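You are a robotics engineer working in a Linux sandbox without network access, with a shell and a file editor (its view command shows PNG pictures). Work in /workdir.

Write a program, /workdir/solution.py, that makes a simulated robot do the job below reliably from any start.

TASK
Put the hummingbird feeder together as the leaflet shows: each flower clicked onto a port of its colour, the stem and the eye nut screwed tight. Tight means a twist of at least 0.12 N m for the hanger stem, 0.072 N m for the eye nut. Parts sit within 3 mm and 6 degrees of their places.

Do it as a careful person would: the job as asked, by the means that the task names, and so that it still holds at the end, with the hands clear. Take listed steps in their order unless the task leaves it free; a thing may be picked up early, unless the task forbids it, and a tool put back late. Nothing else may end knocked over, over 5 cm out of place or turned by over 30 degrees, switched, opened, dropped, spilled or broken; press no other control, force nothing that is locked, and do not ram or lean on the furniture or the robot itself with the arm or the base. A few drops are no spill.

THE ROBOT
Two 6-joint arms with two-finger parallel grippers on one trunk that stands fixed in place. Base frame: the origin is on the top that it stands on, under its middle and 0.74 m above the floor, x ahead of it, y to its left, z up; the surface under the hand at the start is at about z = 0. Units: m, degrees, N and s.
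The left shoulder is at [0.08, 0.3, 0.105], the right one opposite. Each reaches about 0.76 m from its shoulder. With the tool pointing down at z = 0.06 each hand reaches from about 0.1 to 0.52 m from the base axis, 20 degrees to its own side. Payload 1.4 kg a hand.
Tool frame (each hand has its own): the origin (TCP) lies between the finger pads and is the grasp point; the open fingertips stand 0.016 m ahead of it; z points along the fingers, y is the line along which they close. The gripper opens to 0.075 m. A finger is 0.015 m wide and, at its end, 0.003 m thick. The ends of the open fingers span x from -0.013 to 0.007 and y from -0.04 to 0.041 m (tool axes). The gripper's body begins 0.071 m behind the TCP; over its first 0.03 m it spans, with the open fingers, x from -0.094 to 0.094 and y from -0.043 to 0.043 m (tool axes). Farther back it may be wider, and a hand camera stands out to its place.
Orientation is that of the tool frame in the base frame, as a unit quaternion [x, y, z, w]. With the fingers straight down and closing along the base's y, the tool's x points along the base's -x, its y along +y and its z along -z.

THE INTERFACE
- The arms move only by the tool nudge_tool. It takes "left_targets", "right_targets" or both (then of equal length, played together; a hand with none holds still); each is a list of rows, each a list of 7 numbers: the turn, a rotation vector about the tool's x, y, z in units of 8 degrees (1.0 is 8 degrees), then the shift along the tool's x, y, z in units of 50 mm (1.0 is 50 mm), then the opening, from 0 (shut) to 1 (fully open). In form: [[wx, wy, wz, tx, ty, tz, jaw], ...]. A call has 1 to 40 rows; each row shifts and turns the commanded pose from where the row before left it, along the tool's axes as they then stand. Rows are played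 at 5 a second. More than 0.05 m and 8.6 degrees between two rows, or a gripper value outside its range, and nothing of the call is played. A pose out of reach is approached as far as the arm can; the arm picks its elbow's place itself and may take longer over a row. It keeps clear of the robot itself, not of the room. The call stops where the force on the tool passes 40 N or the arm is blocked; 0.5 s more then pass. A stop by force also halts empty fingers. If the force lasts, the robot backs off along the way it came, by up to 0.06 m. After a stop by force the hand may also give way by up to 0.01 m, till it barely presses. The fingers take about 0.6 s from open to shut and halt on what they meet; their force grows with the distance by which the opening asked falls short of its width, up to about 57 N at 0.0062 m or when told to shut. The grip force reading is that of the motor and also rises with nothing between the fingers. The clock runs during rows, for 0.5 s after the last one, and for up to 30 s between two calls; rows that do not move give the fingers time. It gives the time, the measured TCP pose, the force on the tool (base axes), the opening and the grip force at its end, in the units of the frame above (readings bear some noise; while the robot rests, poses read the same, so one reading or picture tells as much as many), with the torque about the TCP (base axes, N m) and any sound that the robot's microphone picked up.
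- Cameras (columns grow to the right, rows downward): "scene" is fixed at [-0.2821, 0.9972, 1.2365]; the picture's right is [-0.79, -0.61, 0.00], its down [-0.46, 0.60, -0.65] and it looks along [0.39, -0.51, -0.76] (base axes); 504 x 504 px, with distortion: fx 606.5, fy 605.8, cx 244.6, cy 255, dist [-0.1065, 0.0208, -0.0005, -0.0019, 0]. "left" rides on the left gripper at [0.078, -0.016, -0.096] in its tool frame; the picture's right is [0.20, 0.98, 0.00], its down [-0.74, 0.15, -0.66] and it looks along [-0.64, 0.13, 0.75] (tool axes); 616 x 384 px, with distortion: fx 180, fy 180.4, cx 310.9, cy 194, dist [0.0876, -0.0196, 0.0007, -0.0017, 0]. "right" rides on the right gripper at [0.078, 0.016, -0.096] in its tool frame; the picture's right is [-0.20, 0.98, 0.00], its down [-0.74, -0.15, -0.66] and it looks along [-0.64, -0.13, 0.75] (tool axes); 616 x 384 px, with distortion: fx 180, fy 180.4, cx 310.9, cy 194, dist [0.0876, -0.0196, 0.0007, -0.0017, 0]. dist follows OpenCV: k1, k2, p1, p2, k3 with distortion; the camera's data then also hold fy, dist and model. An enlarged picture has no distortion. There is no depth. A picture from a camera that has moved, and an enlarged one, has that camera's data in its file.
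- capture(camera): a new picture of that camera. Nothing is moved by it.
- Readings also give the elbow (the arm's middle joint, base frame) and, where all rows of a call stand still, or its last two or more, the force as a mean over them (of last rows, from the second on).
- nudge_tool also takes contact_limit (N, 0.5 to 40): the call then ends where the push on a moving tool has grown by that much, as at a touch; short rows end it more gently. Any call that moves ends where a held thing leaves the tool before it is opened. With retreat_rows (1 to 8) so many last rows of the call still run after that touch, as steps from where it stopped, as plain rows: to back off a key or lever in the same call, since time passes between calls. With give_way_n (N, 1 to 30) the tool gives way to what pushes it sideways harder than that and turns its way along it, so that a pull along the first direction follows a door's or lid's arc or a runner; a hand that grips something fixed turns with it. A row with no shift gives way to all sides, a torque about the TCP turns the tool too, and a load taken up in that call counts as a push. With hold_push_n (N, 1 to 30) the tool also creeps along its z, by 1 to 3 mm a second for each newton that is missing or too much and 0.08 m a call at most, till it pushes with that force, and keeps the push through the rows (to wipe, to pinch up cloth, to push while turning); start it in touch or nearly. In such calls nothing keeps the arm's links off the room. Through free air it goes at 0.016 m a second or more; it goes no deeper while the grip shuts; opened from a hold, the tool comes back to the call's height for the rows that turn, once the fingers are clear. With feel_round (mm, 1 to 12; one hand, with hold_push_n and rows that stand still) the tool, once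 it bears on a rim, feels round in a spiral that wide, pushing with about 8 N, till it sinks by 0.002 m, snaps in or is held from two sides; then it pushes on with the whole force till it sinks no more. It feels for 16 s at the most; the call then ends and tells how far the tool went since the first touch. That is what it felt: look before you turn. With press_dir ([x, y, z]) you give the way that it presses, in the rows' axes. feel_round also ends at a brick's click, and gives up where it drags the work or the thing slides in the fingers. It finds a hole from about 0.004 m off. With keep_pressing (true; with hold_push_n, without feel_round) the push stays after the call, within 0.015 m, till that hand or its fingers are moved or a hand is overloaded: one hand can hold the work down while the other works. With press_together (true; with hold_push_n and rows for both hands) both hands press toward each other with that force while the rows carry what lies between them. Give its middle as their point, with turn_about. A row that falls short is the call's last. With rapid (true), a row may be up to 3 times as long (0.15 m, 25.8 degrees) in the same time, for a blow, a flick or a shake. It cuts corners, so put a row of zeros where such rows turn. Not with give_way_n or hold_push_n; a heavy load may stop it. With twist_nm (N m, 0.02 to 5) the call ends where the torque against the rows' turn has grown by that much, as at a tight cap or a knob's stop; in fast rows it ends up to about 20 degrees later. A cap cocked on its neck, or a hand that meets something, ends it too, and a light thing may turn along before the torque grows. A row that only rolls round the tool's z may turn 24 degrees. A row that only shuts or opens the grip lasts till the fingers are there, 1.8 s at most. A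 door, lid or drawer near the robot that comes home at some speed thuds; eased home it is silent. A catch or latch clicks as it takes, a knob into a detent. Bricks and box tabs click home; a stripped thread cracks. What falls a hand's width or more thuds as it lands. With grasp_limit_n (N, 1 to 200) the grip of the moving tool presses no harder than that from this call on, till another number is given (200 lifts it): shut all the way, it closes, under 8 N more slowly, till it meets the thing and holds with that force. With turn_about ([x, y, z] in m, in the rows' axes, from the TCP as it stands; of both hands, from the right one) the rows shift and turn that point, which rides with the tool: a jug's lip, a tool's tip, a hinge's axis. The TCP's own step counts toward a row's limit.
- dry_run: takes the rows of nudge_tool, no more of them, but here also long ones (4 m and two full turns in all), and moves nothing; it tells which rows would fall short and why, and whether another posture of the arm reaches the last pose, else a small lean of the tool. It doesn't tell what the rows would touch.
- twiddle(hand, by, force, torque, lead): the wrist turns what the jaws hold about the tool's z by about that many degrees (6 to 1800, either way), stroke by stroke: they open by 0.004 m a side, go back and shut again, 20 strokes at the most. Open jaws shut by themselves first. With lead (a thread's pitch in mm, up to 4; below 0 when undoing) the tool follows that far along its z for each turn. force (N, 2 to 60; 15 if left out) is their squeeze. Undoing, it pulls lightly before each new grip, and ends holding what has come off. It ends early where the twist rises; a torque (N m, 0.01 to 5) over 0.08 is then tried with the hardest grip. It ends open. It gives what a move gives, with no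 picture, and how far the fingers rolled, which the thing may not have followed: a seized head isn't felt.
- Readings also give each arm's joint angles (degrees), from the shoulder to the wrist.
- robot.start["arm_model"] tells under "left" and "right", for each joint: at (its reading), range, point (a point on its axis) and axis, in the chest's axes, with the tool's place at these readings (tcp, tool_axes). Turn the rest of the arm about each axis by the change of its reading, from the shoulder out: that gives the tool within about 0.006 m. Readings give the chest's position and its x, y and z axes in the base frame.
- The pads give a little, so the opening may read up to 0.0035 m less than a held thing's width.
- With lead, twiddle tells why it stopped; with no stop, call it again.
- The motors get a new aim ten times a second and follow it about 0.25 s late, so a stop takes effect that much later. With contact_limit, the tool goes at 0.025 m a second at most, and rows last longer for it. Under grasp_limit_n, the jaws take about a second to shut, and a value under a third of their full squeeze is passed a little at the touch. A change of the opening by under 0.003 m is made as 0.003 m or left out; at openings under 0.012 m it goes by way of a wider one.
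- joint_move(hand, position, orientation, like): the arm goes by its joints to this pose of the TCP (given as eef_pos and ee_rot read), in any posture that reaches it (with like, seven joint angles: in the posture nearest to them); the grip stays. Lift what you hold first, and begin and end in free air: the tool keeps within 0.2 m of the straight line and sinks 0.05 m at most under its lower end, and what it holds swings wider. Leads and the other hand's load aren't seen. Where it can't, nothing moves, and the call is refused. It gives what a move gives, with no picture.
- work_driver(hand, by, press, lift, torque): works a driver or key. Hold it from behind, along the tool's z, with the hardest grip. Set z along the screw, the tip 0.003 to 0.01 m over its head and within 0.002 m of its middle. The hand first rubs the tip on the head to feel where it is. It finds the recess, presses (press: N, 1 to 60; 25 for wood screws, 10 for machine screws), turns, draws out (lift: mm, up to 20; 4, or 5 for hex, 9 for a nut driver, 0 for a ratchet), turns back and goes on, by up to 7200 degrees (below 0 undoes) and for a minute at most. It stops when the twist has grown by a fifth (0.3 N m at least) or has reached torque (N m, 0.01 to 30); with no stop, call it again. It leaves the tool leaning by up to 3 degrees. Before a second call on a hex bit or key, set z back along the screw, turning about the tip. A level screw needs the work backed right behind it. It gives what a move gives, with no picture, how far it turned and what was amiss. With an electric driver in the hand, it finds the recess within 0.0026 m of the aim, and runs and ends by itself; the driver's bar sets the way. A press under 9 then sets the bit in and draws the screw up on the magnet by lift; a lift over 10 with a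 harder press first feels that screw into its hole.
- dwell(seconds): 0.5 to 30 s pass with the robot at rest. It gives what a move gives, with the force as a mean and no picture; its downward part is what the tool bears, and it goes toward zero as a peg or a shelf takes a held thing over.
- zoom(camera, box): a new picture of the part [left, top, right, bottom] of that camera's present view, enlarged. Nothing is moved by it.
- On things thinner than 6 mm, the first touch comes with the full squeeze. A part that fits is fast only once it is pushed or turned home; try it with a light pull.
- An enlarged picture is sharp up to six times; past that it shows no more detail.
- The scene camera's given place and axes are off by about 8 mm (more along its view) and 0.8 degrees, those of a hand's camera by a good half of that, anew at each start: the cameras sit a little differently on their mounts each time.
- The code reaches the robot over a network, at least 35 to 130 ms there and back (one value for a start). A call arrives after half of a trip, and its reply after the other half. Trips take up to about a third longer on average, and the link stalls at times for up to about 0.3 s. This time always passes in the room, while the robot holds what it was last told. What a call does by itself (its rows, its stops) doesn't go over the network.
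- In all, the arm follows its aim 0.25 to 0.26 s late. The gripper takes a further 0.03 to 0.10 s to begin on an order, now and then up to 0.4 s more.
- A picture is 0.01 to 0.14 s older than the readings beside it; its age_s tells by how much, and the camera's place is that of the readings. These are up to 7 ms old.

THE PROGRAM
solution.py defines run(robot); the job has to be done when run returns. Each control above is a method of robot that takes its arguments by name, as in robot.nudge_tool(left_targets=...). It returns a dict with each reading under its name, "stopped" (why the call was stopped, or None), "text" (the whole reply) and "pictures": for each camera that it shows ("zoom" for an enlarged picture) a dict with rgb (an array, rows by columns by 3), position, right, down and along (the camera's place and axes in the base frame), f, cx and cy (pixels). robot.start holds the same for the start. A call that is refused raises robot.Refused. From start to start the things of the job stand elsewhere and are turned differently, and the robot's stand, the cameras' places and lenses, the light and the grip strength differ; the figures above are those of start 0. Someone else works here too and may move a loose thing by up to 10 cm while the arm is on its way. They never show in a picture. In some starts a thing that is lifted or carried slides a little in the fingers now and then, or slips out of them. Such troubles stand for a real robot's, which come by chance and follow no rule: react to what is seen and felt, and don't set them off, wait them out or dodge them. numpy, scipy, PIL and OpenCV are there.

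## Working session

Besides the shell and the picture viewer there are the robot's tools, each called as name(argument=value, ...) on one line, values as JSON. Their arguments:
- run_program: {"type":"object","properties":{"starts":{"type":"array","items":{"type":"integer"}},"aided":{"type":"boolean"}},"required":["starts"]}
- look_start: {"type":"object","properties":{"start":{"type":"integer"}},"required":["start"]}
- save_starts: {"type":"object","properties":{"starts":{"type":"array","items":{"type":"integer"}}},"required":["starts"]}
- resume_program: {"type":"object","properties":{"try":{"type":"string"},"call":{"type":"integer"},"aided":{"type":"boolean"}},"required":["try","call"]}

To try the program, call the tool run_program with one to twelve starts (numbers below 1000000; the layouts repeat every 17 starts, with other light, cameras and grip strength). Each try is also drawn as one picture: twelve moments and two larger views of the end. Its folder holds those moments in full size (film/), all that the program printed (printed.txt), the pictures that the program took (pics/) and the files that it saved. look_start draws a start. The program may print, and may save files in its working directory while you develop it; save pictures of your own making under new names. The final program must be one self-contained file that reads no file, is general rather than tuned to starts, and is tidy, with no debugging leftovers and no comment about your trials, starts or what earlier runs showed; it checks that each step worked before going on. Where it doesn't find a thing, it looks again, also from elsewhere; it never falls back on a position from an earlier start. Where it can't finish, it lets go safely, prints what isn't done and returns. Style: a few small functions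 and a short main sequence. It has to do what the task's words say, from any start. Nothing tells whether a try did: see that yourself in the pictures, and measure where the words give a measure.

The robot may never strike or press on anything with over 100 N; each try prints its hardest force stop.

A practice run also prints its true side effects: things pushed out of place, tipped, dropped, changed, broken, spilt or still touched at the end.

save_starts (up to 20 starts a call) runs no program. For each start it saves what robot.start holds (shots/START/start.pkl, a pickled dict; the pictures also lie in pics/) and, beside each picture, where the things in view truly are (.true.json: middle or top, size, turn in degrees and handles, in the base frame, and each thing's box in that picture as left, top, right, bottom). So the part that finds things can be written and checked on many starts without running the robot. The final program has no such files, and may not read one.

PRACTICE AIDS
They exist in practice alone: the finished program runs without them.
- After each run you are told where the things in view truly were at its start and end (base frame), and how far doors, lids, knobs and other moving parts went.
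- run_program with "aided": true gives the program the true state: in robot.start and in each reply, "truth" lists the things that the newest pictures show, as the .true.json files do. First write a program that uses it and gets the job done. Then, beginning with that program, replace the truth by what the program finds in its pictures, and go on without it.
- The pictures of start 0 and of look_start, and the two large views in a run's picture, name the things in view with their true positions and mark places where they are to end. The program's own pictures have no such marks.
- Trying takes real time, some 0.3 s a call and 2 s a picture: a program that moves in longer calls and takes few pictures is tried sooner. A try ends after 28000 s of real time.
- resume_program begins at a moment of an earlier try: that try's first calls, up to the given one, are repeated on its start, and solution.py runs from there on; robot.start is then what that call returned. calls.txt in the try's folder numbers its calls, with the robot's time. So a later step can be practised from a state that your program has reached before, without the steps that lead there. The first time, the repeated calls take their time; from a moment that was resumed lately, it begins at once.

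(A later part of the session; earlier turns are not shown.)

```bash
cd /workdir/dev; cat p6_pick.py p7_mount.py
```

```text
# ------------------------------------------------------------------- picking


class Hold(NamedTuple):
    width: float  # mm between the fingers
    floor: float  # mm: height of the fingers' ends in the part's frame
    reach: float  # mm along the fingers, from the TCP, at which they pinch
    force: float = 200
    slack: float = 4.5  # mm by which the opening may read less


class Goal(NamedTuple):
    poses: list  # where a part may be set down
    rise: float = 0.03  # m of free way over them
    lean: float = 44  # degrees by which the tool may lean there


HOLDS = {"perch ring": Hold(6, -1, 13), "cover": Hold(26, 8, 9), "basin": Hold(6, 68, 8), "yellow flower": Hold(26.5, 2, 12),
         "white flower": Hold(26.5, 2, 12), "sealing ring": Hold(24, 1, 13, 20), "hanger stem": Hold(22, 61, 8),
         "rain guard": Hold(24, 19.5, 12), "ant moat": Hold(56, 10, 8, 25), "eye nut": Hold(26, 1.5, 12),
         "lying nut": Hold(41, 4, 8, slack=19)}
FINGER_ENDS = np.array([[5, 0, 16], [-4, 0, 16], [-12, 0, 3]]) * MM
GAP = 0.014  # by which the open fingers clear a part


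def pinch(hold, yaw, lean, at=(0, 0)):
    """The tool's pose in a part's frame for a hold on the vertical through at."""
    R = tool_axes(yaw, lean)
    tip = R @ [0.001, 0, hold.reach * MM]
    return pose([at[0] - tip[0], at[1] - tip[1], hold.floor * MM - (FINGER_ENDS @ R[2]).min()], R)


def grasps(kind):
    """The ways to take a part."""
    if kind is RING:
        spots = [(a + side, rot(2, a * DEG)[:2, 0] * 0.101) for a in np.add.outer(np.arange(0, 360, 60), (20, 40)).ravel() for side in (90, -90)]
    elif kind in LYING_NUTS:
        spots = [(0, (-0.007, 0)), (180, (-0.007, 0)), (90, (0.0065, 0)), (-90, (0.0065, 0))]
    else:
        spots = [(a, (0, 0)) for a in (range(18, 360, 36) if kind.period == 72 else range(0, 360, 20))]
    return [pinch(HOLDS[kind.name], yaw * DEG, lean * DEG, at) for yaw, at in spots for lean in range(-32, 41, 8)]


def opening_for(kind):
    return min(HOLDS[kind.name].width * MM + GAP, FULL_OPENING)


def turned(T, step=20):
    return [T @ pose(R=rot(2, a * DEG)) for a in range(0, 360, step)]


def best_end(scene, arm, part, grip, goal):
    """Cost and pose of the place at which the arm best sets down a part that it holds."""
    tools = np.array(goal.poses) @ inv(grip)
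    costs = [awkwardness(scene, arm, T, opening_for(part.kind), goal.rise, ignore=[part, scene.feeder])
             if slant(-T[:3, 2]) < goal.lean * DEG else np.inf for T in tools]
    return min(costs), goal.poses[np.argmin(costs)]


def plans(scene, part, T, goal):
    """Cost, arm and grasp of the ways that suit both a part lying at T and its goal, the best first."""
    options = list(itertools.product(scene.arms, grasps(part.kind)))
    queue = sorted((awkwardness(scene, arm, T @ grasp, opening_for(part.kind), ignore=[part]) + 3 * scene.setbacks * scene.random.random(), k, False)
                   for k, (arm, grasp) in enumerate(options))
    while queue and queue[0][0] < np.inf:
        cost, k, whole = heapq.heappop(queue)
        arm, grasp = options[k]
        if whole:
            yield cost, arm, grasp
        else:
            heapq.heappush(queue, (cost + best_end(scene, arm, part, inv(grasp), goal)[0], k, True))


def upright(T):
    return pose(T[:3, 3], rot(2, heading(T[:, 0])))


def nearest_turn(T, reference):
    """T turned about its z to where it is turned least from the reference."""
    return T @ pose(R=rot(2, heading((inv(T) @ reference)[:, 0])))


def look_at(arm, part, doubt=0.008, picture=None):
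    """Correct a part's pose from a close picture, in great doubt also its turn; False if it is not there."""
    picture = picture or arm.photo(part.corners(), doubt)
    guess, spread = upright(part.pose), (doubt, doubt, doubt / 3, 0.01, 0.01, 0.3)
    fits = [(*fit(picture, part.kind.shape, guess, spread, doubt), part.kind)]
    if doubt > 0.005 and part.kind.period:
        fits += [(*match(picture, kind, guess, spread, doubt), kind) for kind in (LYING_NUTS if part.kind in LYING_NUTS else [part.kind])]
    T, _, score, kind = max(fits, key=lambda entry: entry[2])
    if kind in FLOWERS:
        T, _, score = centre_on_dot(picture, upright(T), doubt)
    if score > 0.45:
        part.kind, part.pose = kind, T if kind.period else nearest_turn(T, guess)
    return score > 0.45


def make_sure_of(arm, part, doubt=0.008, picture=None):
    part.lost = not look_at(arm, part, doubt, picture)
    if part.lost:
        raise Failed("the %s is not where it was" % part.kind.name)


def felt(kind):
    """Whether a part is so small that its height is felt rather than seen."""
    return 0 < HOLDS[kind.name].floor < 3


def look_at_held(arm, picture=None, lifted_yet=True):
    """Correct the pose of the held part in the tool's frame, and hide it in the picture; gives the score of the fit.
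    Where a small part shows nearer or farther after it was lifted, it has slid up or down in the fingers."""
    part = arm.held
    part.pose = before = arm.tool() @ arm.grip
    picture = picture or arm.photo(part.corners(), 0.005)
    spread = (0.003, 0.003, 0.0001, 0.003, 0.003, 0.1) if felt(part.kind) else (0.003, 0.003, 0.002, 0.03, 0.03, 0.1)
    T, _, score = centre_on_dot(picture, before, 0.005) if part.kind in FLOWERS else fit(picture, part.kind.shape, before, spread, 0.005)
    if felt(part.kind) and lifted_yet:
        sight = T[:3, 3] + UP * 0.009 - picture.camera[:3, 3]
        T[:3, 3] += sight * np.dot((before - T)[:2, 3], sight[:2]) / np.dot(sight[:2], sight[:2])
    if score > 0.45:
        part.pose, arm.grip = T, inv(arm.tool()) @ T
    picture.hide(pieces_of(part.kind.shape), part.pose)
    return score


def miss(arm, T):
    """By how much the fingertips lie off their place for the tool pose T."""
    return apply(arm.tool(), FINGERTIPS.mean(0)) - apply(T, FINGERTIPS.mean(0))


def settle(arm, T, tolerance=0.0012, tries=3):
    for _ in range(tries):
        slide(arm, T)
        if np.linalg.norm(miss(arm, T)) < tolerance:
            break


def touch_table(arm, part, grasp):
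    """Feel with the open fingers how high the table lies, and move the part along the line of sight to that height."""
    sight = part.place - arm.camera()[:3, 3]
    slide(arm, lifted(part.pose @ grasp, -0.008), 0.15, touching=True)
    part.pose[:3, 3] += sight / sight[2] * (apply(arm.tool(), FINGER_ENDS)[:, 2].min() - part.place[2])


def choose_grasp(scene, part, goal):
    for _, arm, grasp in itertools.islice(plans(scene, part, part.pose, goal), 20):
        park(scene, scene.other(arm))
        arm.opening = opening_for(part.kind)
        if arm.may_be_at(part.pose @ grasp):
            return arm, grasp
    return None, None


def pick(scene, part, goal):
    """Take a part so that it can be set down at its goal; gives the arm that holds it, or None if there is no such way."""
    hold, planned = HOLDS[part.kind.name], part.pose
    arm, grasp = choose_grasp(scene, part, goal)
    if not arm:
        return None
    arm.opening = FULL_OPENING
    travel(scene, arm, arm.joints(lifted(part.pose @ grasp, 0.04)))
    make_sure_of(arm, part)
    if slant(part.pose[:3, 0], planned[:3, 0]) > 20 * DEG:
        return pick(scene, part, goal)
    arm.opening = opening_for(part.kind)
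    slide(arm, lifted(upright(part.pose) @ grasp, 0.016))
    make_sure_of(arm, part, 0.004)
    part.pose = upright(part.pose)
    if felt(part.kind):
        touch_table(arm, part, grasp)
    settle(arm, part.pose @ grasp)
    set_jaws(arm, 0, grasp_limit_n=hold.force)
    if not -hold.slack < arm.width / MM - hold.width < 3:
        let_go(arm, opening_for(part.kind), 0.04)
        raise Failed("the %s was not caught" % part.kind.name)
    arm.held, arm.grip, arm.held_width, part.source = part, inv(arm.tool()) @ part.pose, arm.width, part.pose
    if felt(part.kind):
        look_at_held(arm, lifted_yet=False)
    slide(arm, lifted(arm.tool(), 0.01 if part is scene.feeder else 0.03))
    if part is not scene.feeder:
        look_at_held(arm)
    return arm


def let_go(arm, opening, rise):
    arm.held = None
    set_jaws(arm, opening)
    slide(arm, lifted(arm.tool(), rise))


def free_spot(scene, part, near):
    """A pose on the table, as near to a place as leaves room round the part."""
    spots = near[:2] + np.mgrid[-0.2:0.2:0.01, -0.2:0.2:0.01].reshape(2, -1).T
    spots = np.insert(spots, 2, 0, axis=1)
    room = scene.room(spots, [other for other in scene.parts if other is not part]) - part.radius
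    return pose(spots[np.argmin(np.linalg.norm(spots[:, :2] - near[:2], axis=1) + np.interp(room, (-0.1, 0.005, 0.01, 0.04), (9, 1, 0.1, 0)))])


def handy_spots(scene, part):
    """A free spot in front of each arm."""
    return [free_spot(scene, part, arm_base(hand) + (0.28, 0, 0)) for hand in SIDE]


def put_down(scene, arm, goal):
    """Set the held part on the table; a nut that is set down steeply rights itself."""
    part = arm.held
    cost, spot = best_end(scene, arm, part, arm.grip, goal)
    if cost == np.inf:
        raise Failed("no place for the " + part.kind.name)
    travel(scene, arm, arm.joints(lifted(spot, 0.01 if part is scene.feeder else 0.03) @ inv(arm.grip)), 0.6)
    slide(arm, lifted(spot, -0.004) @ inv(arm.grip), 0.15, touching=True)
    part.pose = arm.tool() @ arm.grip
    if part.kind in LYING_NUTS and slant(spot[:3, 2]) > 45 * DEG:
        part.kind, part.pose = NUT, part.pose @ NUT_LYING
    part.pose = upright(lifted(part.pose, -part.place[2]))
    let_go(arm, opening_for(part.kind), 0.04)
    make_sure_of(arm, part)


def relay(scene, part, goal):
    """Lay a part down where it can well be picked for its goal."""
    spots = [T for spot in handy_spots(scene, part) for T in turned(spot, 30 if part.kind in LYING_NUTS else 360)]
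    costs = [next(map(first, plans(scene, part, T, goal)), 99) for T in spots]
    stop = Goal([U for T, cost in zip(spots, costs) if cost < min(costs) + 3 for U in turned(T, part.kind.period or 20)])
    arm = pick(scene, part, stop)
    if not arm:
        raise Failed("no way to take the " + part.kind.name)
    put_down(scene, arm, stop)


def fetch(scene, part, goal):
    """Pick a part for its goal; where it lies badly for that, first lay it down better."""
    for _ in range(3):
        arm = pick(scene, part, goal)
        if arm:
            return arm
        relay(scene, part, goal)
    raise Failed("no way to bring the " + part.kind.name)


def stand_up(scene, nut):
    tipped = pose(UP * 11 * MM, rot(1, -56 * DEG))
    goal = Goal([T @ tipped for spot in handy_spots(scene, nut) for T in turned(spot)])
    put_down(scene, fetch(scene, nut, goal), goal)


# ------------------------------------------------------------------ mounting


class Mount(NamedTuple):
    seat: float  # mm: the height in the feeder's frame at which the mouth of the part's hole ends up
    pin: float  # mm: the top of what the part goes over
    lean: float = 20  # degrees by which the tool may lean; beyond that the camera judges a small part's place badly
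    thread: float = 0  # mm of the way that are screwed
    mouth: float = 0  # mm: the height of the mouth in the part's frame

    @property
    def entry(self):
        return (self.pin - self.seat) * MM

    @property
    def hover(self):
        """The height over the seat at which the part passes over the pin."""
        return self.entry + (self.mouth + 13) * MM


MOUNTS = {"perch ring": Mount(30.3, 42.5, 44), "cover": Mount(42, 84, 44), "yellow flower": Mount(48, 56), "white flower": Mount(48, 56),
          "sealing ring": Mount(64, 84), "hanger stem": Mount(71.5, 84, 44, thread=4.4), "rain guard": Mount(141.5, 192.5, 44, mouth=14),
          "ant moat": Mount(155.5, 192.5, 44), "eye nut": Mount(181.5, 192.5, 44, thread=4.4)}
SCREW_HOLDS = {"hanger stem": Hold(22, 63, 8), "eye nut": Hold(26, 5, 12)}
RUN_UP = np.array([1.2, 1.5, 2, -3, -1.5, 0]) * DEG  # the joints' last stretch toward a pin
TAPS = np.array([(0, 0, 0), (1.4, 0, 0), (-1.4, 0, 0), (0, 1.3, 0), (0, -1.3, 0), (2.8, 0, 0), (-2.8, 0, 0)]) * MM
TIGHT = 0.25  # N m as read, of which less than 0.1 is the wrist's friction


def mount_of(arm):
    return MOUNTS[arm.held.kind.name]


def mouth(arm):
    """The pose of the mouth of the held part's hole in the tool's frame, with its x the way that the camera looks."""
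    return nearest_turn(arm.grip @ pose(UP * mount_of(arm).mouth * MM), pose(R=TOOL_DOWN))


def offset(scene, arm, seat):
    """Where the held part's mouth is, seen from a seat."""
    return (inv(scene.feeder.pose @ seat) @ arm.tool() @ mouth(arm))[:3, 3]


def over(scene, arm, seat, height):
    """The tool pose that holds the part over a seat."""
    return scene.feeder.pose @ seat @ pose(UP * height) @ inv(mouth(arm))


def photo_of_both(scene, arm, doubt):
    arm.held.pose = arm.tool() @ arm.grip
    picture = arm.photo(np.vstack([arm.held.corners(), scene.feeder.corners()]), doubt)
    look_at_held(arm, picture)
    return picture


def goal_on_feeder(scene, kind):
    way = MOUNTS[kind.name]
    places = [PORTS[k][1] for k in scene.free_ports if PORTS[k][0] + " flower" == kind.name] or [(0, 0)]
    poses = [T for at in places for T in turned(scene.feeder.pose @ pose(np.r_[at, way.seat - way.mouth] * MM))]
    return Goal(poses, way.hover, way.lean)


def bring(scene, arm):
    """Carry the held part to where the camera sees both it and the feeder; gives its seat in the feeder's frame."""
    part, way = arm.held, mount_of(arm)
    cost, T = best_end(scene, arm, part, arm.grip, goal_on_feeder(scene, part.kind))
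    if cost == np.inf:
        raise Failed("the %s does not reach the feeder" % part.kind.name)
    seat = inv(scene.feeder.pose) @ T @ inv(arm.grip) @ mouth(arm)
    above = over(scene, arm, seat, way.hover)
    aside = 1.4 * part.radius * (part.kind in (COVER, GUARD, MOAT))
    views = [pose(side * share * aside * unit(above[:3, 1] * (1, 1, 0))) @ above for share in (1, 0.5, 0) for side in (1, -1)]
    costs = [awkwardness(scene, arm, T, arm.width, 0, part_spheres(part.kind, arm.grip)) + k // 2 * 10 for k, T in enumerate(views)]
    travel(scene, arm, arm.joints(views[np.argmin(costs)] if min(costs) < np.inf else above), 0.7)
    make_sure_of(arm, scene.feeder, 0.01, photo_of_both(scene, arm, 0.01))
    if aside:
        slide(arm, over(scene, arm, seat, way.hover - 0.003))
    return seat


def align(scene, arm, seat):
    """Come to just over the pin, every joint turning one way only."""
    for _ in range(3):
        for share in (1, 0.6, 0.3, 0.1, 0):
            T = arm.tool(arm.joints(over(scene, arm, seat, mount_of(arm).entry + 0.002)) - share * RUN_UP)
            if share > 0.5:
                slide(arm, T)
            else:
                creep(arm, T, mouth(arm)[:3, 3])
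            if share in (1, 0.3):
                look_at(arm, scene.feeder, 0.001 + 0.003 * share, photo_of_both(scene, arm, 0.004))
        if apart(offset(scene, arm, seat), (0, 0)) < 0.001:
            break


def click(scene, arm, seat):
    """Push a flower harder and harder until its snap is heard; False if it stays on top of the port."""
    for push in (9, 16, 23, 29):
        heard = "snap" in press(arm, push)["text"]
        if heard or offset(scene, arm, seat)[2] > 0.0048:
            break
    press(arm, 0)
    if push > 9 and not heard:
        slide(arm, lifted(arm.tool(), 0.02))
        raise Failed("the flower does not click on")
    return heard


def sink(scene, arm, seat):
    """Lower a part that has found its pin; False if it stays on top of the pin or sticks on the way."""
    way = mount_of(arm)
    if offset(scene, arm, seat)[2] < way.entry - 0.0035:
        slide(arm, over(scene, arm, seat @ pose(offset(scene, arm, seat) * (1, 1, 0)), way.thread * MM - 0.005), 0.15, touching=True)
    return offset(scene, arm, seat)[2] < way.thread * MM + 0.003


def set_on(scene, arm, seat):
    """Find the pin by light taps round the place where it is seen, and bring the held part down it."""
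    way, bring_down = mount_of(arm), click if arm.held.kind in FLOWERS else sink
    for aim in seat @ np.array([pose(tap) for tap in TAPS]):
        align(scene, arm, aim)
        creep(arm, over(scene, arm, aim, way.entry - 0.007), mouth(arm)[:3, 3], touching=True)
        if bring_down(scene, arm, aim):
            return
        slide(arm, lifted(arm.tool(), way.entry + 0.008 - offset(scene, arm, seat)[2]))
    slide(arm, over(scene, arm, seat, way.hover))
    raise Failed("the %s does not go on" % arm.held.kind.name)


def grown(feeder, kind, T):
    """What the feeder looks like with a part of a kind at T. It may turn along with the screws, so from then on only round things count."""
    way, shape = MOUNTS[kind.name], [(colour, moved(T, pieces)) for colour, pieces in kind.shape]
    body = feeder.body + [(radius + apart(T[:3, 3], (0, 0)) / MM, bottom + T[2, 3] / MM, top + T[2, 3] / MM) for radius, bottom, top in kind.body]
    if kind in (COVER, SEAL, GUARD, MOAT):
        shape.append(("yellow", [lathe((2.8, np.vstack(pieces_of(shape))[:, 2].max() / MM), (2.8, way.pin))]))
    if kind is RING:
        return replace(feeder, shape=[feeder.shape[0], ("", shape[0][1]), feeder.shape[1]], body=body)
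    if kind is COVER:
        return Kind(feeder.name, [shape[0], feeder.shape[1], *shape[1:]], body, ("red", 45, 0, 77, 50), 120)
    if kind is STEM:
        feeder = replace(feeder, shape=[entry for entry in feeder.shape if apart(entry[1][0].mean(0), (0, 0)) < 0.01], period=0)
    if kind is NUT:
        shape = [("", [lathe((13, way.seat), (13, way.seat + 45))])]
    return replace(feeder, shape=feeder.shape + shape, body=body)


def mount(scene, kind):
    """Put a part of a kind onto the feeder."""
    feeder, way = scene.feeder, MOUNTS[kind.name]
    if kind is NUT and not scene.of(NUT):
        stand_up(scene, *scene.of(LYING_NUTS[0]))
    part = min(scene.of(kind), key=lambda part: apart(part.place, feeder.place))
    arm = fetch(scene, part, goal_on_feeder(scene, kind))
    seat = bring(scene, arm)
    set_on(scene, arm, seat)
    T = nearest_turn(lifted(seat, -way.mouth * MM), inv(feeder.pose) @ arm.tool() @ arm.grip)
    if kind is COVER:
        feeder.pose, T = feeder.pose @ pose(R=T[:3, :3]), pose(T[:3, 3])
    feeder.kind = grown(feeder.kind, kind, T)
    scene.free_ports = [k for k in scene.free_ports if apart(PORTS[k][1] * MM, T[:3, 3]) > 0.01]
    scene.parts.remove(part)
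    let_go(arm, opening_for(kind), min(way.hover, 0.04))
    look_at(arm, feeder, 0.005)


def centre_feeder(scene):
    """Move the feeder to where both hands reach all of it."""
    spot = free_spot(scene, scene.feeder, np.array([0.24, 0.02]))
    if apart(scene.feeder.place, spot[:3, 3]) > 0.04:
        goal = Goal(turned(spot))
        put_down(scene, fetch(scene, scene.feeder, goal), goal)


def widest_stroke(scene, axis, hold):
    """The arm and its grips on the axis, from first to last, that turn a screw farthest at a time."""
    options = []
    for arm, lean in itertools.product(scene.arms, (8, 16, 24, 32)):
        grips = [pinch(hold, bearing(arm.hand, axis[:3, 3]) + a * DEG, lean * DEG) for a in range(85, -86, -10)]
        grips = [grip for grip in grips if awkwardness(scene, arm, axis @ grip, 0.04, 0.008, ignore=[scene.feeder]) < np.inf]
        options.append((lean / 6 - len(grips), arm, grips))
    return min(options, key=first)[1:]


def twist(arm, postures, push):
    """Turn through the postures under a push that keeps the feeder from turning along; True once the screw is tight."""
    for chunk in np.array_split(postures, 3):
        torque = play({arm: [*chunk, chunk[-1]]}, True, push, rapid=True)[arm.hand + "_torque"][2]
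        if torque > TIGHT:
            break
    press(arm, 0)
    return torque > TIGHT


def screw(scene, kind):
    """Screw a part that sits on its thread tight, stroke by stroke."""
    feeder, hold, seat = scene.feeder, SCREW_HOLDS[kind.name], UP * MOUNTS[kind.name].seat * MM
    arm, grips = widest_stroke(scene, pose(apply(feeder.pose, seat)), hold)
    if len(grips) < 5:
        raise Failed("the %s is out of reach" % kind.name)
    park(scene, scene.other(arm))
    arm.opening = FULL_OPENING
    travel(scene, arm, arm.joints(pose(apply(feeder.pose, seat)) @ grips[0]), 0.7)
    make_sure_of(arm, feeder, 0.01)
    tight = False
    for turns in np.arange(0, 7, (len(grips) - 1) / 36):
        postures = [arm.joints(pose(apply(feeder.pose, seat)) @ grip) for grip in grips]
        sweep({arm: postures[:1]}, 0.3)
        set_jaws(arm, 0, grasp_limit_n=200)
        if not -hold.slack < arm.width / MM - hold.width < 3:
            break
        expected, tight = tight or turns > 3, twist(arm, postures, 5 if turns < 5 else 8)
        if tight and expected:
            return set_jaws(arm, FULL_OPENING)
        set_jaws(arm, hold.width * MM + GAP)
        sweep({arm: postures[::-1]})
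        look_at(arm, feeder, 0.006)
    set_jaws(arm, FULL_OPENING)
    raise Failed("the %s does not come tight" % kind.name)
```

```bash
cd /workdir/dev; cat p8_main.py; cat h_dev.py xt.py xall.py build.py
```

```text
# ---------------------------------------------------------------------- main


def free_hands(scene):
    """Lay down whatever is held, near the arm's middle or where it came from."""
    for arm in scene.arms:
        if arm.held:
            spots = [free_spot(scene, arm.held, arm.held.source[:3, 3])] + handy_spots(scene, arm.held)
            put_down(scene, arm, Goal([T for spot in spots[:1 if arm.held is scene.feeder else 3] for T in turned(spot)]))


def persist(scene, step, *details):
    """Do a step; after a failure, free the hands, find what went astray and try again."""
    for setbacks in range(7):
        scene.setbacks = setbacks
        try:
            free_hands(scene)
            for part in scene.parts:
                if part.lost:
                    search(scene, part)
            return step(scene, *details)
        except Failed as failure:
            trouble = failure
    raise trouble


def withdraw(scene):
    for arm in scene.arms:
        park(scene, arm)


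STEPS = [(mount, RING), (mount, COVER), (centre_feeder,), *[(mount, YELLOW)] * 3, *[(mount, WHITE)] * 3, (mount, SEAL),
         (mount, STEM), (screw, STEM), (mount, GUARD), (mount, MOAT), (mount, NUT), (screw, NUT), (withdraw,)]


def run(robot):
    scene, steps = Scene(robot), list(STEPS)
    try:
        survey(scene)
        while steps:
            persist(scene, *steps[0])
            steps.pop(0)
        print("The feeder is put together.")
    except (Failed, robot.Refused) as failure:
        print("Stopped: %s. Not done: %s." % (failure, ", ".join(step.__name__ + " " + kind[0].name for step, *kind in steps if kind)))
        with contextlib.suppress(Failed, robot.Refused):
            free_hands(scene)
            withdraw(scene)


# ===================================================================== dev hooks
import pickle, base64, zlib, traceback, time as _time
np.set_printoptions(precision=1, suppress=True, linewidth=200)
DEV = dict(calls=0, shots=[], log=[], t=0, quiet=True, names={})
T0 = _time.time(); MAXT = 1500
def say(*a):
    with open('log.txt', 'a') as f: print('[%d %.0fs]' % (DEV['calls'], DEV['t']), *a, file=f)
def mm(v): return np.round(np.asarray(v) * 1e3, 1)
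def show(e): return '%s %s' % (mm(e[:3]), np.round(e[3:] / DEG, 1))
def extra(r): return ' | '.join(l for l in r['text'].split('\n') if not l.startswith(('left_', 'right_', 'chest', 'head', 'time', 'left joints', 'right joints')) and 'stops so far' not in l)
class Proxy:
    def __init__(s, robot): s._r, s.start, s.Refused = robot, robot.start, robot.Refused
    def __getattr__(s, name):
        f = getattr(s._r, name)
        def call(**k):
            DEV['calls'] += 1; r = f(**k); DEV['t'] = r.get('time_s', DEV['t'])
            if DEV['t'] > MAXT: raise RuntimeError('too long')
            if name not in ('zoom', 'dry_run'):
                DEV['log'].append(dict(n=DEV['calls'], name=name, args=k, r={a: b for a, b in r.items() if a not in ('pictures', 'text', 'truth')}, aims={a.hand: (a.aim, a.way) for a in DEV['scene'].arms}))
                if extra(r) or r['stopped']: say('  ~', name, r['stopped'], extra(r)[:400])
            return r
        return call
_photo = Arm.photo
def photo(s, *a, **k):
    p = _photo(s, *a, **k); p.n = DEV['calls']; p.fits = []
    DEV['shots'].append(dict(n=p.n, f=p.f, cx=p.centre[0], cy=p.centre[1], camera=p.camera, hand=p.hand, q=p.q, fits=p.fits, width=s.width)); return p
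Arm.photo = photo
_fit = fit
def fit(picture, shape, guess, spread, doubt=0.008):
    r = _fit(picture, shape, guess, spread, doubt)
    if not DEV['quiet'] and hasattr(picture, 'fits'):
        name = next((k.name for k in list(globals().values())+LYING_NUTS if isinstance(k, Kind) and k.shape[0][1] is shape[0][1]), shape[0][0])
        picture.fits[:] = [f for f in picture.fits if f[0] != name] + [(name, shape, r[0], r[2], guess, spread, doubt, r[1], zlib.compress(np.packbits(picture.screen).tobytes()))]
    return r
def kinds(): return {k.name: k for k in list(globals().values()) if isinstance(k, Kind)}
def checkpoint(scene, tag, note=''):
    parts = scene.parts; K = kinds()
    ref = lambda p: None if p is None else parts.index(p)
    st = dict(leaflet=scene.leaflet, parts=[{**vars(p), 'kind': p.kind.name if K.get(p.kind.name) is p.kind else next((i for i,k in enumerate(LYING_NUTS) if k is p.kind),tuple(vars(p.kind).values()))} for p in parts], calls=DEV['calls'], feeder=ref(scene.feeder),
              extra={k: v for k, v in vars(scene).items() if k not in ('robot', 'parts', 'leaflet', 'left', 'right', 'arms', 'feeder')},
              arms=[{**{k: v for k, v in vars(a).items() if k not in ('robot', 'reply')}, 'held': ref(a.held)} for a in scene.arms])
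    pickle.dump(st, open('ck_%s.pkl' % tag, 'wb')); DEV['ck'] = tag; dump(); say('CK', tag, note, 'real %.0f cpu %.0f' % (_time.time() - T0, _time.process_time()))
def restore(scene):
    st = pickle.load(open('/workdir/dev/state.pkl', 'rb')) if STATE == 'file' else pickle.loads(zlib.decompress(base64.b64decode(STATE)))
    scene.leaflet = st['leaflet']; DEV['calls'] = st['calls']; vars(scene).update(st['extra'])
    for d in st['parts']:
        p = Part(None, None); vars(p).update(d); p.kind = kinds()[d['kind']] if isinstance(d['kind'], str) else LYING_NUTS[d['kind']] if isinstance(d['kind'], int) else Kind(*d['kind']); scene.parts.append(p)
    scene.feeder = scene.parts[st['feeder']] if 'feeder' in st else scene.of(BASIN)[0]
    for a, d in zip(scene.arms, st['arms']):
        vars(a).update(d); a.held = None if d['held'] is None else scene.parts[d['held']]
def dump():
    pickle.dump(dict(shots=DEV['shots'], log=DEV['log'], errors={a.hand: a.errors for a in DEV['scene'].arms}), open('dev.pkl', 'wb'))
def dev_run(robot, body):
    scene = DEV['scene'] = Scene(Proxy(robot))
    try:
        if STATE: restore(scene)
        body(scene)
    except Exception:
        say(traceback.format_exc()[-1500:]); print(traceback.format_exc()[-200:])
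    finally:
        import resource; print('last CK', DEV.get('ck'), 'fails', DEV.get('fails', 0), 'real %.0f cpu %.0f rss %d' % (_time.time() - T0, _time.process_time(), resource.getrusage(0).ru_maxrss / 1024))
        dump()
def traced(name, after=None):
    f = globals()[name]
    def g(*a, **k):
        r = f(*a, **k)
        if after: after(r, *a, **k)
        return r
    globals()[name] = g
def tipx(arm, T): return show(pose_error(arm.tool(), T))
def tipx(arm, T): return show(pose_error(arm.tool(), T))
V=1
traced('slide',lambda r,arm,T,*a,**k: (V>2 and say('slide',mm(miss(arm,T)),'F',arm.reply[arm.hand+'_contact_force']), k.get('touching') and rep('slid',arm)))
traced('travel',lambda r,scene,arm,goal,*a,**k: V>1 and say('travel',arm.hand,np.round(goal/DEG),'lean %.0f'%(slant(-arm.tool()[:3,2])/DEG)))
traced('look_at',lambda r,arm,part,*a,**k: (V>1 or not r) and say('look',part.kind.name,r,mm(part.place),'tilt',mm(part.pose[:2,2])*.0573))
traced('look_at_held',lambda r,arm,*a,**k: (V>1 or r<.6) and say('held %.2f'%r,'width',mm(arm.width),mm(arm.grip[:3,3]),'tilt',mm((arm.tool()@arm.grip)[:2,2])*.0573))
def rep(t,arm):
    if 'seat' not in DEV or not arm.held: return
    r=arm.reply; h=arm.hand; P=inv(DEV['scene'].feeder.pose@DEV['seat'])@arm.tool()@mouth(arm)
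    say(t,mm(P[:3,3]),'tilt',mm(P[:2,2])*.0573,'F',r[h+'_contact_force'])
traced('bring',lambda r,scene,arm,*a: (DEV.update(seat=r), V>0 and say('bring',arm.hand,np.round(arm.q/DEG),'lean %.0f'%(slant(-arm.tool()[:3,2])/DEG),'w',mm(arm.width))))
traced('creep',lambda r,arm,T,p,touching=False: (V>1 or touching) and V>0 and rep('tap' if touching else 'creep',arm))
traced('align',lambda r,scene,arm,seat: V>0 and rep('aligned',arm))
traced('press',lambda r,arm,b: V>0 and b>0 and rep('press %d'%b,arm))
traced('click',lambda r,scene,arm,seat: V>0 and rep('click %s'%r,arm))
traced('twist',lambda r,arm,p,push: (V>1 or r) and say('twist',r,len(p),[l['r'][arm.hand+'_torque'][2] for l in DEV['log'][-4:-1]],arm.reply[arm.hand+'_torque'][2],mm(arm.tool()[2,3])))
traced('pick',lambda r,scene,part,*a: say('no direct pick') if r is None else say('picked',part.kind.name,r.hand,mm(part.source[:2,3]),'lean %.0f'%(slant(-r.tool()[:3,2])/DEG)))
traced('touch_table',lambda r,arm,part,g: say('felt',mm(part.place)))
traced('put_down',lambda r,*a: say('put down'))
_mba=Arm.may_be_at
def _mb(s,T):
    r=_mba(s,T)
    if not r: say('GUARDED',s.hand,mm(T[:3,3]))
    return r
Arm.may_be_at=_mb
traced('search',lambda r,scene,part: say('FOUND',part.kind.name,mm(part.place)))
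_Fi=Failed.__init__
def _fi(s,*a):
    _Fi(s,*a); say('FAILED:',*a); DEV['fails']=DEV.get('fails',0)+1
    if DEV['fails']>MAXFAIL: raise RuntimeError('too many failures')
MAXFAIL=4
Failed.__init__=_fi
def steps(scene,a=0,b=99):
    DEV['quiet']=False
    for k,st in enumerate(STEPS):
        if a<=k<b:
            persist(scene,*st); DEV.pop('seat',None); checkpoint(scene,str(k+1),st[0].__name__+' '+(st[1].name if st[1:] else ''))
def run(robot): dev_run(robot,body)
V=2; MAXFAIL=6
def body(scene):
    survey(scene); say('survey',[(p.kind.name[:6],*np.int32(p.place[:2]*1e3).tolist()) for p in scene.parts]); checkpoint(scene,'0')
    steps(scene)
import sys,glob,base64,zlib,pickle
# usage: build.py experiment.py [run start checkpoint]
src=''.join(open(f).read() for f in sorted(glob.glob('/workdir/dev/p[1-9]*.py')))
if len(sys.argv)>1:
    st=''
    if len(sys.argv)>2:
        d=glob.glob(f'/workdir/runs/{int(sys.argv[2]):03d}_*start{sys.argv[3]}*')[0]; raw=open(f'{d}/ck_{sys.argv[4]}.pkl','rb').read()
        st=base64.b64encode(zlib.compress(raw)).decode(); print(d,'call',pickle.loads(raw)['calls'])
    src+=open('/workdir/dev/h_dev.py').read()+f'STATE={st!r}\n'+open('/workdir/dev/xt.py').read()+open(sys.argv[1]).read()
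open('/workdir/solution.py','w').write(src); compile(src,'solution.py','exec')
```

```bash
cd /workdir/dev; cat ov.py; echo ------; cat sm.py; echo -----; cat lg.sh; echo -----; cat x10.py; echo ----; cat t54.py; echo ----; cat t55.py; ls /workdir/runs | tail -14; nproc
```

```text
from dv import *
from raw import files
import zlib
# usage: ov.py run start [call numbers | a-b] : overlays of fits
def dev(n,s='*'):
    d=folder(n,s); D=pickle.load(open(d+'/dev.pkl','rb')); F=files(d)
    off=0
    if D['shots'] and max(F)!=D['shots'][-1]['n']: off=max(F)-D['shots'][-1]['n']
    for x in D['shots']: x['file']=F.get(x['n']+off)
    return D
def unz(b,p): return np.unpackbits(np.frombuffer(zlib.decompress(b),np.uint8)).reshape(p.dark.shape)
def pic_of(d):
    p=Picture({**d,'rgb':cv2.imread(d['file'])[...,::-1].copy()},d['camera'],d['hand'],d['q']); p.n=d['n']; p.fits=d['fits']
    if p.fits: p.screen=unz(p.fits[0][8],p)
    return p
if __name__=='__main__':
    D=dev(sys.argv[1],sys.argv[2]); sel=set(); sc=.8; cols=3
    for a in sys.argv[3:]:
        if a[0]=='s': sc=float(a[1:])
        elif a[0]=='c': cols=int(a[1:])
        else: sel|=set(range(int(a.split('-')[0]),int(a.split('-')[-1])+1))
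    out=[]
    for d in D['shots']:
        if (d['n'] in sel or (not sel and d['fits'])) and len(out)<18:
            p=pic_of(d); out.append(('%d %s '%(d['n'],d['hand'][0])+' '.join('%s %.2f'%(f[0][:6],f[3]) for f in d['fits']),draw(p,[(f[1],f[2],np.packbits(unz(f[8],p))) for f in d['fits']],sc)))
    sheet(out,cols=cols)
------
import sys,glob,re
for d in sorted(glob.glob(f'/workdir/runs/{int(sys.argv[1]):03d}_start*')):
    s=d.split('start')[1]
    if sys.argv[2:] and s not in sys.argv[2:]: continue
    out=[]; taps=0; lean=''
    for l in open(d+'/log.txt'):
        m=re.match(r'\[(\d+) (\d+)s\] (.*)',l)
        if not m: continue
        n,t,x=m.groups()
        if x.startswith('tap'): taps+=1
        if x.startswith('picked'): lean=re.search(r' (l|r)\w+ \[',x)[1]+x.split()[-1]
        if x.startswith('CK'): out.append(f"{x.split()[1]}({lean}{'t%d'%taps if taps>1 else ''})"); taps=0; lean=''
        if x.startswith('FAILED'): out.append(f"<{n} {lean} t{taps} {x[12:][:40]}>"); taps=0
        if x.startswith('FOUND'): out.append(f"[{n} F]")
        if '~' in x and 'snap' not in x: out.append(f"~{n}:"+re.sub(r'  ~ nudge_tool (None )?','',x)[:34])
    print(s,t+'s',' '.join(out),'\n')
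-----
#!/bin/bash
# lg.sh run start from to [filter]
awk -v a=$3 -v b=$4 '{n=substr($1,2)+0} n>=a && n<=b' /workdir/runs/$(printf %03d $1)_start$2/log.txt | grep -v -E "${5:-zzzz}" | sed 's/  */ /g; s/\[ /[/g; s/\. /.0 /g; s/\.\]/.0]/g' | cut -c1-${W:-130}
-----
def body(scene):
    arm=scene.right; rng=np.random.default_rng(1); out=[]; rb=arm.robot._r; t0=_time.time()
    while len(out)<1500 and _time.time()-t0<420:
        az=rng.uniform(-125,125)*DEG; r=rng.uniform(.08,.24) if rng.random()<.75 else rng.uniform(.2,.36); p=arm_base('right')+[r*np.cos(az),r*np.sin(az),rng.uniform(.015,.08)]
        if r>.24: az=rng.uniform(60,125)*DEG; p[:2]=arm_base('right')[:2]+[r*np.cos(az),r*np.sin(az)]
        T=pose(p,tool_axes(az+rng.uniform(-110,110)*DEG,rng.uniform(-24,40)*DEG)); q=inverse('right',T)
        if joint_margin(q)<3: continue
        gap=clearance(scene,arm,q,.04,other_posture=parked(scene.left))[0]
        if not -.012<gap<.03: continue
        mid=np.array([q[0],0,10*DEG,-12*DEG,0,q[5]]); Q=[*np.linspace(arm.q,mid,6)[1:],*np.linspace(mid,q,6)[1:]]; rows=[]; A=forward('right',arm.q); w=rng.choice([.04,.075])
        for x in Q:
            B=forward('right',x); st=inv(A)@B; A=B; rows.append(np.r_[turn_vector(st[:3,:3])/(8*DEG),st[:3,3]/.05,w/.075].tolist())
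        try: r=rb.dry_run(right_targets=rows); out.append((q,w,gap,r['text']))
        except rb.Refused as e: out.append((q,w,gap,'REF '+str(e)))
        if len(out)<4: print(out[-1],r.keys())
    pickle.dump(out,open('dry.pkl','wb')); print(len(out))
def run(robot):
    def b(scene): scene.leaflet=pose([.9,0,0]); body(scene)
    dev_run(robot,b)
----
from dv import *
np.set_printoptions(precision=1,suppress=True,linewidth=200)
num=lambda t:[float(v) for v in re.findall(r'-?\d+\.?\d*',t)]
good=[];bad=[]
for d in sorted(glob.glob('/workdir/runs/%03d_start*'%int(sys.argv[1]))):
    s=d.split('start')[1]; D=pickle.load(open(d+'/dev.pkl','rb')); G={l['n']:l for l in D['log']}; c=[]
    for l in open(d+'/log.txt'):
        x=l.split('] ',1)[-1]
        if x.startswith('bring'): h=x.split()[1]; c=[]
        if x.startswith('picked'): kind=x.split()[2]
        if x.startswith('creep') and s not in('62',):
            c.append(num(x)[:3])
            if len(c)==3:
                way=G[int(l[1:].split()[0])]['aims'][h][1]; ok=(way[:5]==np.sign(RUN_UP[:5])).all()
                (good if ok else bad).append((np.hypot(*c[2][:2]),s,l.split()[0],kind,np.int32(way),np.array(c))); c=[]
for name,a in (('good',good),('bad',bad)):
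    e=np.array([x[0] for x in a]); print(name,len(e),np.percentile(e,[25,50,75,90,97]))
for x in sorted(good,key=first)[-14:]+sorted(bad,key=first)[-8:]: print('%.1f'%x[0],*x[1:5],*x[5])
----
from dv import *
np.set_printoptions(precision=0,suppress=True,linewidth=200)
class A: pass
for s,h,ns in [(36,'right',[260,261,262,263,271,272,274]),(55,'right',[194]),(65,'right',[429,430,431]),(65,'left',[438,440,472,553,555,557,558,560]),(66,'right',[273,275,279])]:
    D=pickle.load(open(f'/workdir/runs/026_start{s}/dev.pkl','rb')); G={l['n']:l for l in D['log']}
    for n in ns:
        r=G[n]['r']; q=inverse(h,pose(r[h+'_eef_pos'],Rotation.from_quat(r[h+'_ee_rot']).as_matrix()),1)
        a=A(); a.hand=h; a.tool=lambda q:forward(h,q)
        P,R=arm_spheres(a,q[None],r[h+'_width']); g=np.array([gap_to_rod(P[0],*rod)-R for rod in STANDS]); sh,el=skeleton(h,q)[:2]
        own=(gap_to_rod(P[0],sh,el,.038)-R)[:-6]
        i,j=np.unravel_index(g.argmin(),g.shape)
        print(s,n,h[0],q/DEG,'w%.0f'%(r[h+'_width']*1e3),'tcp',np.array(r[h+'_eef_pos'])*1e3,'rod',i,'sph',j,'gap %.0f'%(g.min()*1e3),P[0,j]*1e3,'own %.0f'%(own.min()*1e3),own.argmin())
025_start49
025_start50
026_start36
026_start51
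026_start52
026_start54
026_start55
026_start56
026_start57
026_start59
026_start62
026_start64
026_start65
026_start66
2
```

```bash
cd /workdir/dev; cat dv.py; cat raw.py | head -30; cat mo.py; cat cr.py; python3 sm.py 26
```

```text
import pickle,sys,glob,json,re,time
for _f in sorted(glob.glob('/workdir/dev/p[1-8]*.py')): exec(open(_f).read())
from viz import *
from scipy.optimize import least_squares
np.set_printoptions(precision=2,suppress=True,linewidth=200)
def campose(p): return pose(p['position'],Rotation.from_matrix(np.array([p['right'],p['down'],p['along']]).T).as_matrix())
def draw(pic,items,scale=1,crop=None):
    im=cv2.resize(pic.rgb.astype(np.uint8),None,fx=scale,fy=scale,interpolation=cv2.INTER_CUBIC); U=[]
    for shape,T,*scr in items:
        screen=np.unpackbits(scr[0]).reshape(pic.dark.shape) if scr else pic.screen
        for c,pieces in shape[::-1]:
            P,N,_,screen=outline(pic,pieces,T,screen)
            if not c: continue
            u=(pic.pixels(P)+.5)*scale-.5; U.append(u)
            for v in u: cv2.circle(im,(int(v[0]*16),int(v[1]*16)),8,(0,0,255) if c!='black' else (0,255,255),-1,cv2.LINE_AA,4)
    if crop:
        c=np.vstack(U).mean(0).astype(int); im=cv2.getRectSubPix(im,crop,(float(c[0]),float(c[1])))
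    return im
def truth(s):
    allt=[]
    for c in ['scene','left','right']:
        for t in json.load(open(f'/workdir/shots/{s%17}/pics/000_{c}.true.json'))['things']:
            if not any(t['name']==u['name'] and t['centre']==u['centre'] for u in allt): allt.append(t)
    return allt
def geomfit(views,make,p0,free,spread=(.003,.003,.003,.004,.004,.05),iters=5,doubt=.004):
    """views: list of (picture,T guess). Fits shape parameters jointly with poses."""
    p=dict(p0); Ts=[fit(pic,make(p),T,(.01,.01,.01)+tuple(spread[3:]),doubt)[0] for pic,T in views]
    for it in range(iters):
        obs=[]; sh=make(p)
        for (pic,G),T in zip(views,Ts):
            o=[]
            for gi,(c,pieces) in enumerate(sh):
                P,N,_,_=outline(pic,pieces,T,pic.screen)
                if not len(P): continue
                off,ok=edge_offsets(pic,c,pic.pixels(P),N,5 if it<2 else 3); ok&=~np.isnan(off)
                # express samples as combination of two corners
                pts,(a,b),_=silhouette(pic,pieces,T); d=pts[b]-pts[a]; t=np.clip(((P[:,None]-pts[a])*d).sum(-1)/((d*d).sum(-1)+1e-18),0,1)
                k=np.argmin(np.linalg.norm(pts[a]+t[...,None]*d-P[:,None],axis=-1),1); t=t[np.arange(len(k)),k]
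                o.append((gi,a[k][ok],b[k][ok],t[ok,None],N[ok],(pic.pixels(P)+N*off[:,None])[ok]))
            obs.append(o)
        def res(x):
            q=dict(p); q.update({k:p[k]+x[6*len(Ts)+i] for i,k in enumerate(free)}); V=[np.vstack(g[1]) for g in make(q)]; R=[]
            for n,((pic,G),T,o) in enumerate(zip(views,Ts,obs)):
                T=nudged(T,x[6*n:6*n+6]*[1e-3,1e-3,1e-3,1e-2,1e-2,1e-2])
                for gi,a,b,t,N,Q in o: R.append(((pic.pixels(apply(T,V[gi][a]*(1-t)+V[gi][b]*t))-Q)*N).sum(1))
                R.append(pose_error(T,G)/spread*.5)
            R.append(x[6*len(Ts):]/5); return np.concatenate(R)
        r=least_squares(res,np.zeros(6*len(Ts)+len(free)),loss='cauchy',f_scale=1 if it<2 else .5,max_nfev=8,diff_step=None)
        Ts=[nudged(T,r.x[6*n:6*n+6]*[1e-3,1e-3,1e-3,1e-2,1e-2,1e-2]) for n,T in enumerate(Ts)]
        p.update({k:p[k]+r.x[6*len(Ts)+i] for i,k in enumerate(free)})
    print('n',len(r.fun),'med',np.median(abs(r.fun)).round(3),{k:round(float(p[k]),2) for k in free},'dz',np.array([(T-G)[2,3] for T,(_,G) in zip(Ts,views)])*1e3)
    return p,Ts
from viz import *
import os
def files(d):
    calls=[int(l.split()[0]) for l in open(d+'/calls.txt') if 'zoom' in l]
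    fs=sorted(glob.glob(d+'/pics/*_zoom.png'),key=lambda f:int(os.path.basename(f).split('_')[0]))
    return dict(zip(calls[-len(fs):],fs))
if __name__=='__main__':
    d=folder(sys.argv[1],sys.argv[2]); sel=[]; sc=.8; cols=3
    for a in sys.argv[3:]:
        if a[0]=='s': sc=float(a[1:])
        elif a[0]=='c': cols=int(a[1:])
        else: sel+=range(int(a.split('-')[0]),int(a.split('-')[-1])+1)
    F=files(d); sheet([(n,cv2.imread(F[n])[...,::-1]) for n in sel if n in F][:16],cols=cols,scale=sc)
from ov import *
# mo.py run:start:calls,... overlays from several starts
out=[]; sc=.8; cols=3; raw=False
for a in sys.argv[1:]:
    if a=='raw': raw=True
    elif a[0]=='s': sc=float(a[1:])
    elif a[0]=='c': cols=int(a[1:])
    else:
        r,s,ns=a.split(':'); D=dev(r,s); ns=list(map(int,ns.split(',')))
        for d in D['shots']:
            if d['n'] in ns:
                p=pic_of(d); out.append(('%s:%d %s '%(s,d['n'],d['hand'][0])+' '.join('%s %.2f'%(f[0][:6],f[3]) for f in d['fits']),draw(p,[] if raw else [(f[1],f[2],np.packbits(unz(f[8],p))) for f in d['fits']],sc)))
sheet(out,cols=cols)
from ov import *
# cr.py run:start:calls [raw] : crops round the first fit
out=[]; raw='raw' in sys.argv; sc=3; size=(360,480)
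for a in sys.argv[1:]:
    if a[0]=='s': sc=float(a[1:])
    elif ':' in a:
        r,s,ns=a.split(':'); D=dev(r,s); ns=list(map(int,ns.split(',')))
        for d in D['shots']:
            if d['n'] in ns:
                p=pic_of(d); f=d['fits'][0]; c=p.pixels(apply(f[2],np.vstack(pieces_of(f[1]))).mean(0))*sc
                im=draw(p,[] if raw else [(f[1],f[2],np.packbits(unz(f[8],p))) for f in d['fits']],sc)
                out.append(('%s:%d'%(s,d['n']),cv2.getRectSubPix(im,size,(float(c[0]),float(c[1])))))
sheet(out,cols=4)
36 1003s 0() 1(l0) 2(r8) 3(l7) 4(r0) 5(r1) 6(r8) 7(l1) ~260:right hand out of reach, approache ~261:right hand out of reach, approache ~262:right hand out of reach, approache ~263:right hand out of reach, approache <266  t0 white flower was not caught> ~271:stopped in row 4 (right hand): the ~272:right hand out of reach, approache ~274:right hand out of reach, approache 8(r16) 9(r15) 10(l8t2) 11(l16) 12() 13(r32) 14(r23) 15(l23) 16() 17() 

51 1061s 0() 1(l0) 2(l0) 3(l0) 4(r0) 5(r8) 6(r1) 7(l8t2) 8(l1) 9(l0) 10(l0t2) 11(l15) 12() 13(l24t2) 14(r24t4) 15(l23t3) 16() 17() 

52 1042s 0() 1(r0) 2(r1) 3(r7) <126 r1 t1 flower does not click on> 4(r0) 5(r0) 6(r1) 7(r0) 8(r16) 9(r16) 10(l1t2) 11(l15) 12() 13(r24t2) 14(r24) 15(r23t3) 16() 17() 

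54 1307s 0() 1(r0) 2(r1) 3(r7) 4(r0) 5(r0) 6(r0) 7(r0) <421 r16 t7 white flower does not go on> 8(r1) <497 r9 t1 flower does not click on> <543 r1 t1 flower does not click on> 9(r8) 10(l16t6) 11(l15t3) 12() 13(r31) 14(r24) 15(l23) 16() 17() 

55 542s 0() <38  t0 perch ring is not where it was> [40 F] 1(r9) 2(r0) 3(r7) 4(r15) 5(r0) 6(r17) ~194:right hand out of reach, approache 7(r0) 8(r0) 9(r0) 10(l0t2) 11(l8t3) <415  t0 hanger stem does not come tight> <420  t0 hanger stem does not come tight> <425  t0 hanger stem does not come tight> <430  t0 hanger stem does not come tight> <435  t0 hanger stem does not come tight> <440  t0 hanger stem does not come tight> 

56 885s 0() 1(l0) 2(l1) 3(l0) 4(r1) 5(r1) 6(r15) 7(l8) 8(r1) 9(r16) 10(l15t6) <484 l7 t7 hanger stem does not go on> 11(l16) 12() 13(l23) 14(l24) <664 l39 t0 lying nut is not where it was> [668 F] <671 l39 t0 eye nut is not where it was> [677 F] <680 l39 t0 eye nut is not where it was> [686 F] <691 l39 t0 lying nut is not where it was> [695 F] <698 l39 t0 eye nut is not where it was> [702 F] <705 l39 t0 eye nut is not where it was> 

57 638s 0() 1(l1) 2(r0) 3(r7) <117  t0 yellow flower was not caught> <120  t0 yellow flower is not where it was> <167  t0 yellow flower cannot be found> <215  t0 yellow flower cannot be found> <263  t0 yellow flower cannot be found> <311  t0 yellow flower cannot be found> [326 F] <329  t0 yellow flower is not where it was> 

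59 1075s 0() 1(l1) 2(l1) 3(l1) 4(r1) 5(r1) 6(r16) 7(l8) 8(l1) 9(r16) 10(l16t6) 11(l16) 12() 13(l40) <544  t0 ant moat is not where it was> [548 F] 14(r24) 15(l23) 16() 17() 

62 1067s 0() 1(l1) <188 r1 t7 cover does not go on> <339 r1 t7 cover does not go on> <511 r1 t7 cover does not go on> <692 r8 t7 cover does not go on> ~732:stopped in row 6 (right hand): the <732 r8 t0 cover slipped out of the fingers> <781 r8 t0 cover cannot be found> <831 r8 t0 cover cannot be found> 

64 890s 0() 1(r1) 2(r1) 3(r0) 4(r0) 5(r0) 6(r10) 7(r8) 8(r0) 9(r16) 10(r0) 11(l15) 12() 13(r32t2) 14(r24) 15(l23) 16() 17() 

65 717s 0() 1(l0) <182 l0 t7 cover does not go on> <305 l1 t7 cover does not go on> 2(l7t2) ~353:stopped in row 5 (left hand): the  <353 l0 t0 basin slipped out of the fingers> [355 F] 3(l0) 4(r1) 5(r1) ~429:stopped in row 9 (right hand): the ~430:right hand out of reach, approache ~431:right hand out of reach, approache <431  t0 right arm is held up> ~438:left hand out of reach, approached ~440:left hand out of reach, approached <445  t0 yellow flower was not caught> <449  t0 yellow flower is not where it was> [457 F] ~472:left hand out of reach, approached 6(l15) 7(l1) 8(r0) ~553:left hand out of reach, approached ~555:left hand out of reach, approached ~557:left hand out of reach, approached ~558:left hand out of reach, approached ~559:left hand out of reach, approached ~560:left hand out of reach, approached <563  t0 white flower was not caught> 

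66 994s 0() 1(l0) 2(r1) 3(l7) 4(r0) 5(r0) 6(r0) <211  t0 white flower is not where it was> [213 F] 7(r8) 8(r0) ~273:stopped in row 25 (right hand): th ~275:right hand out of reach, approache ~279:right hand out of reach, approache 9(r7) 10(l0t2) 11(l16) 12() 13(r24) 14(r24) 15(l24) 16() 17() 
```

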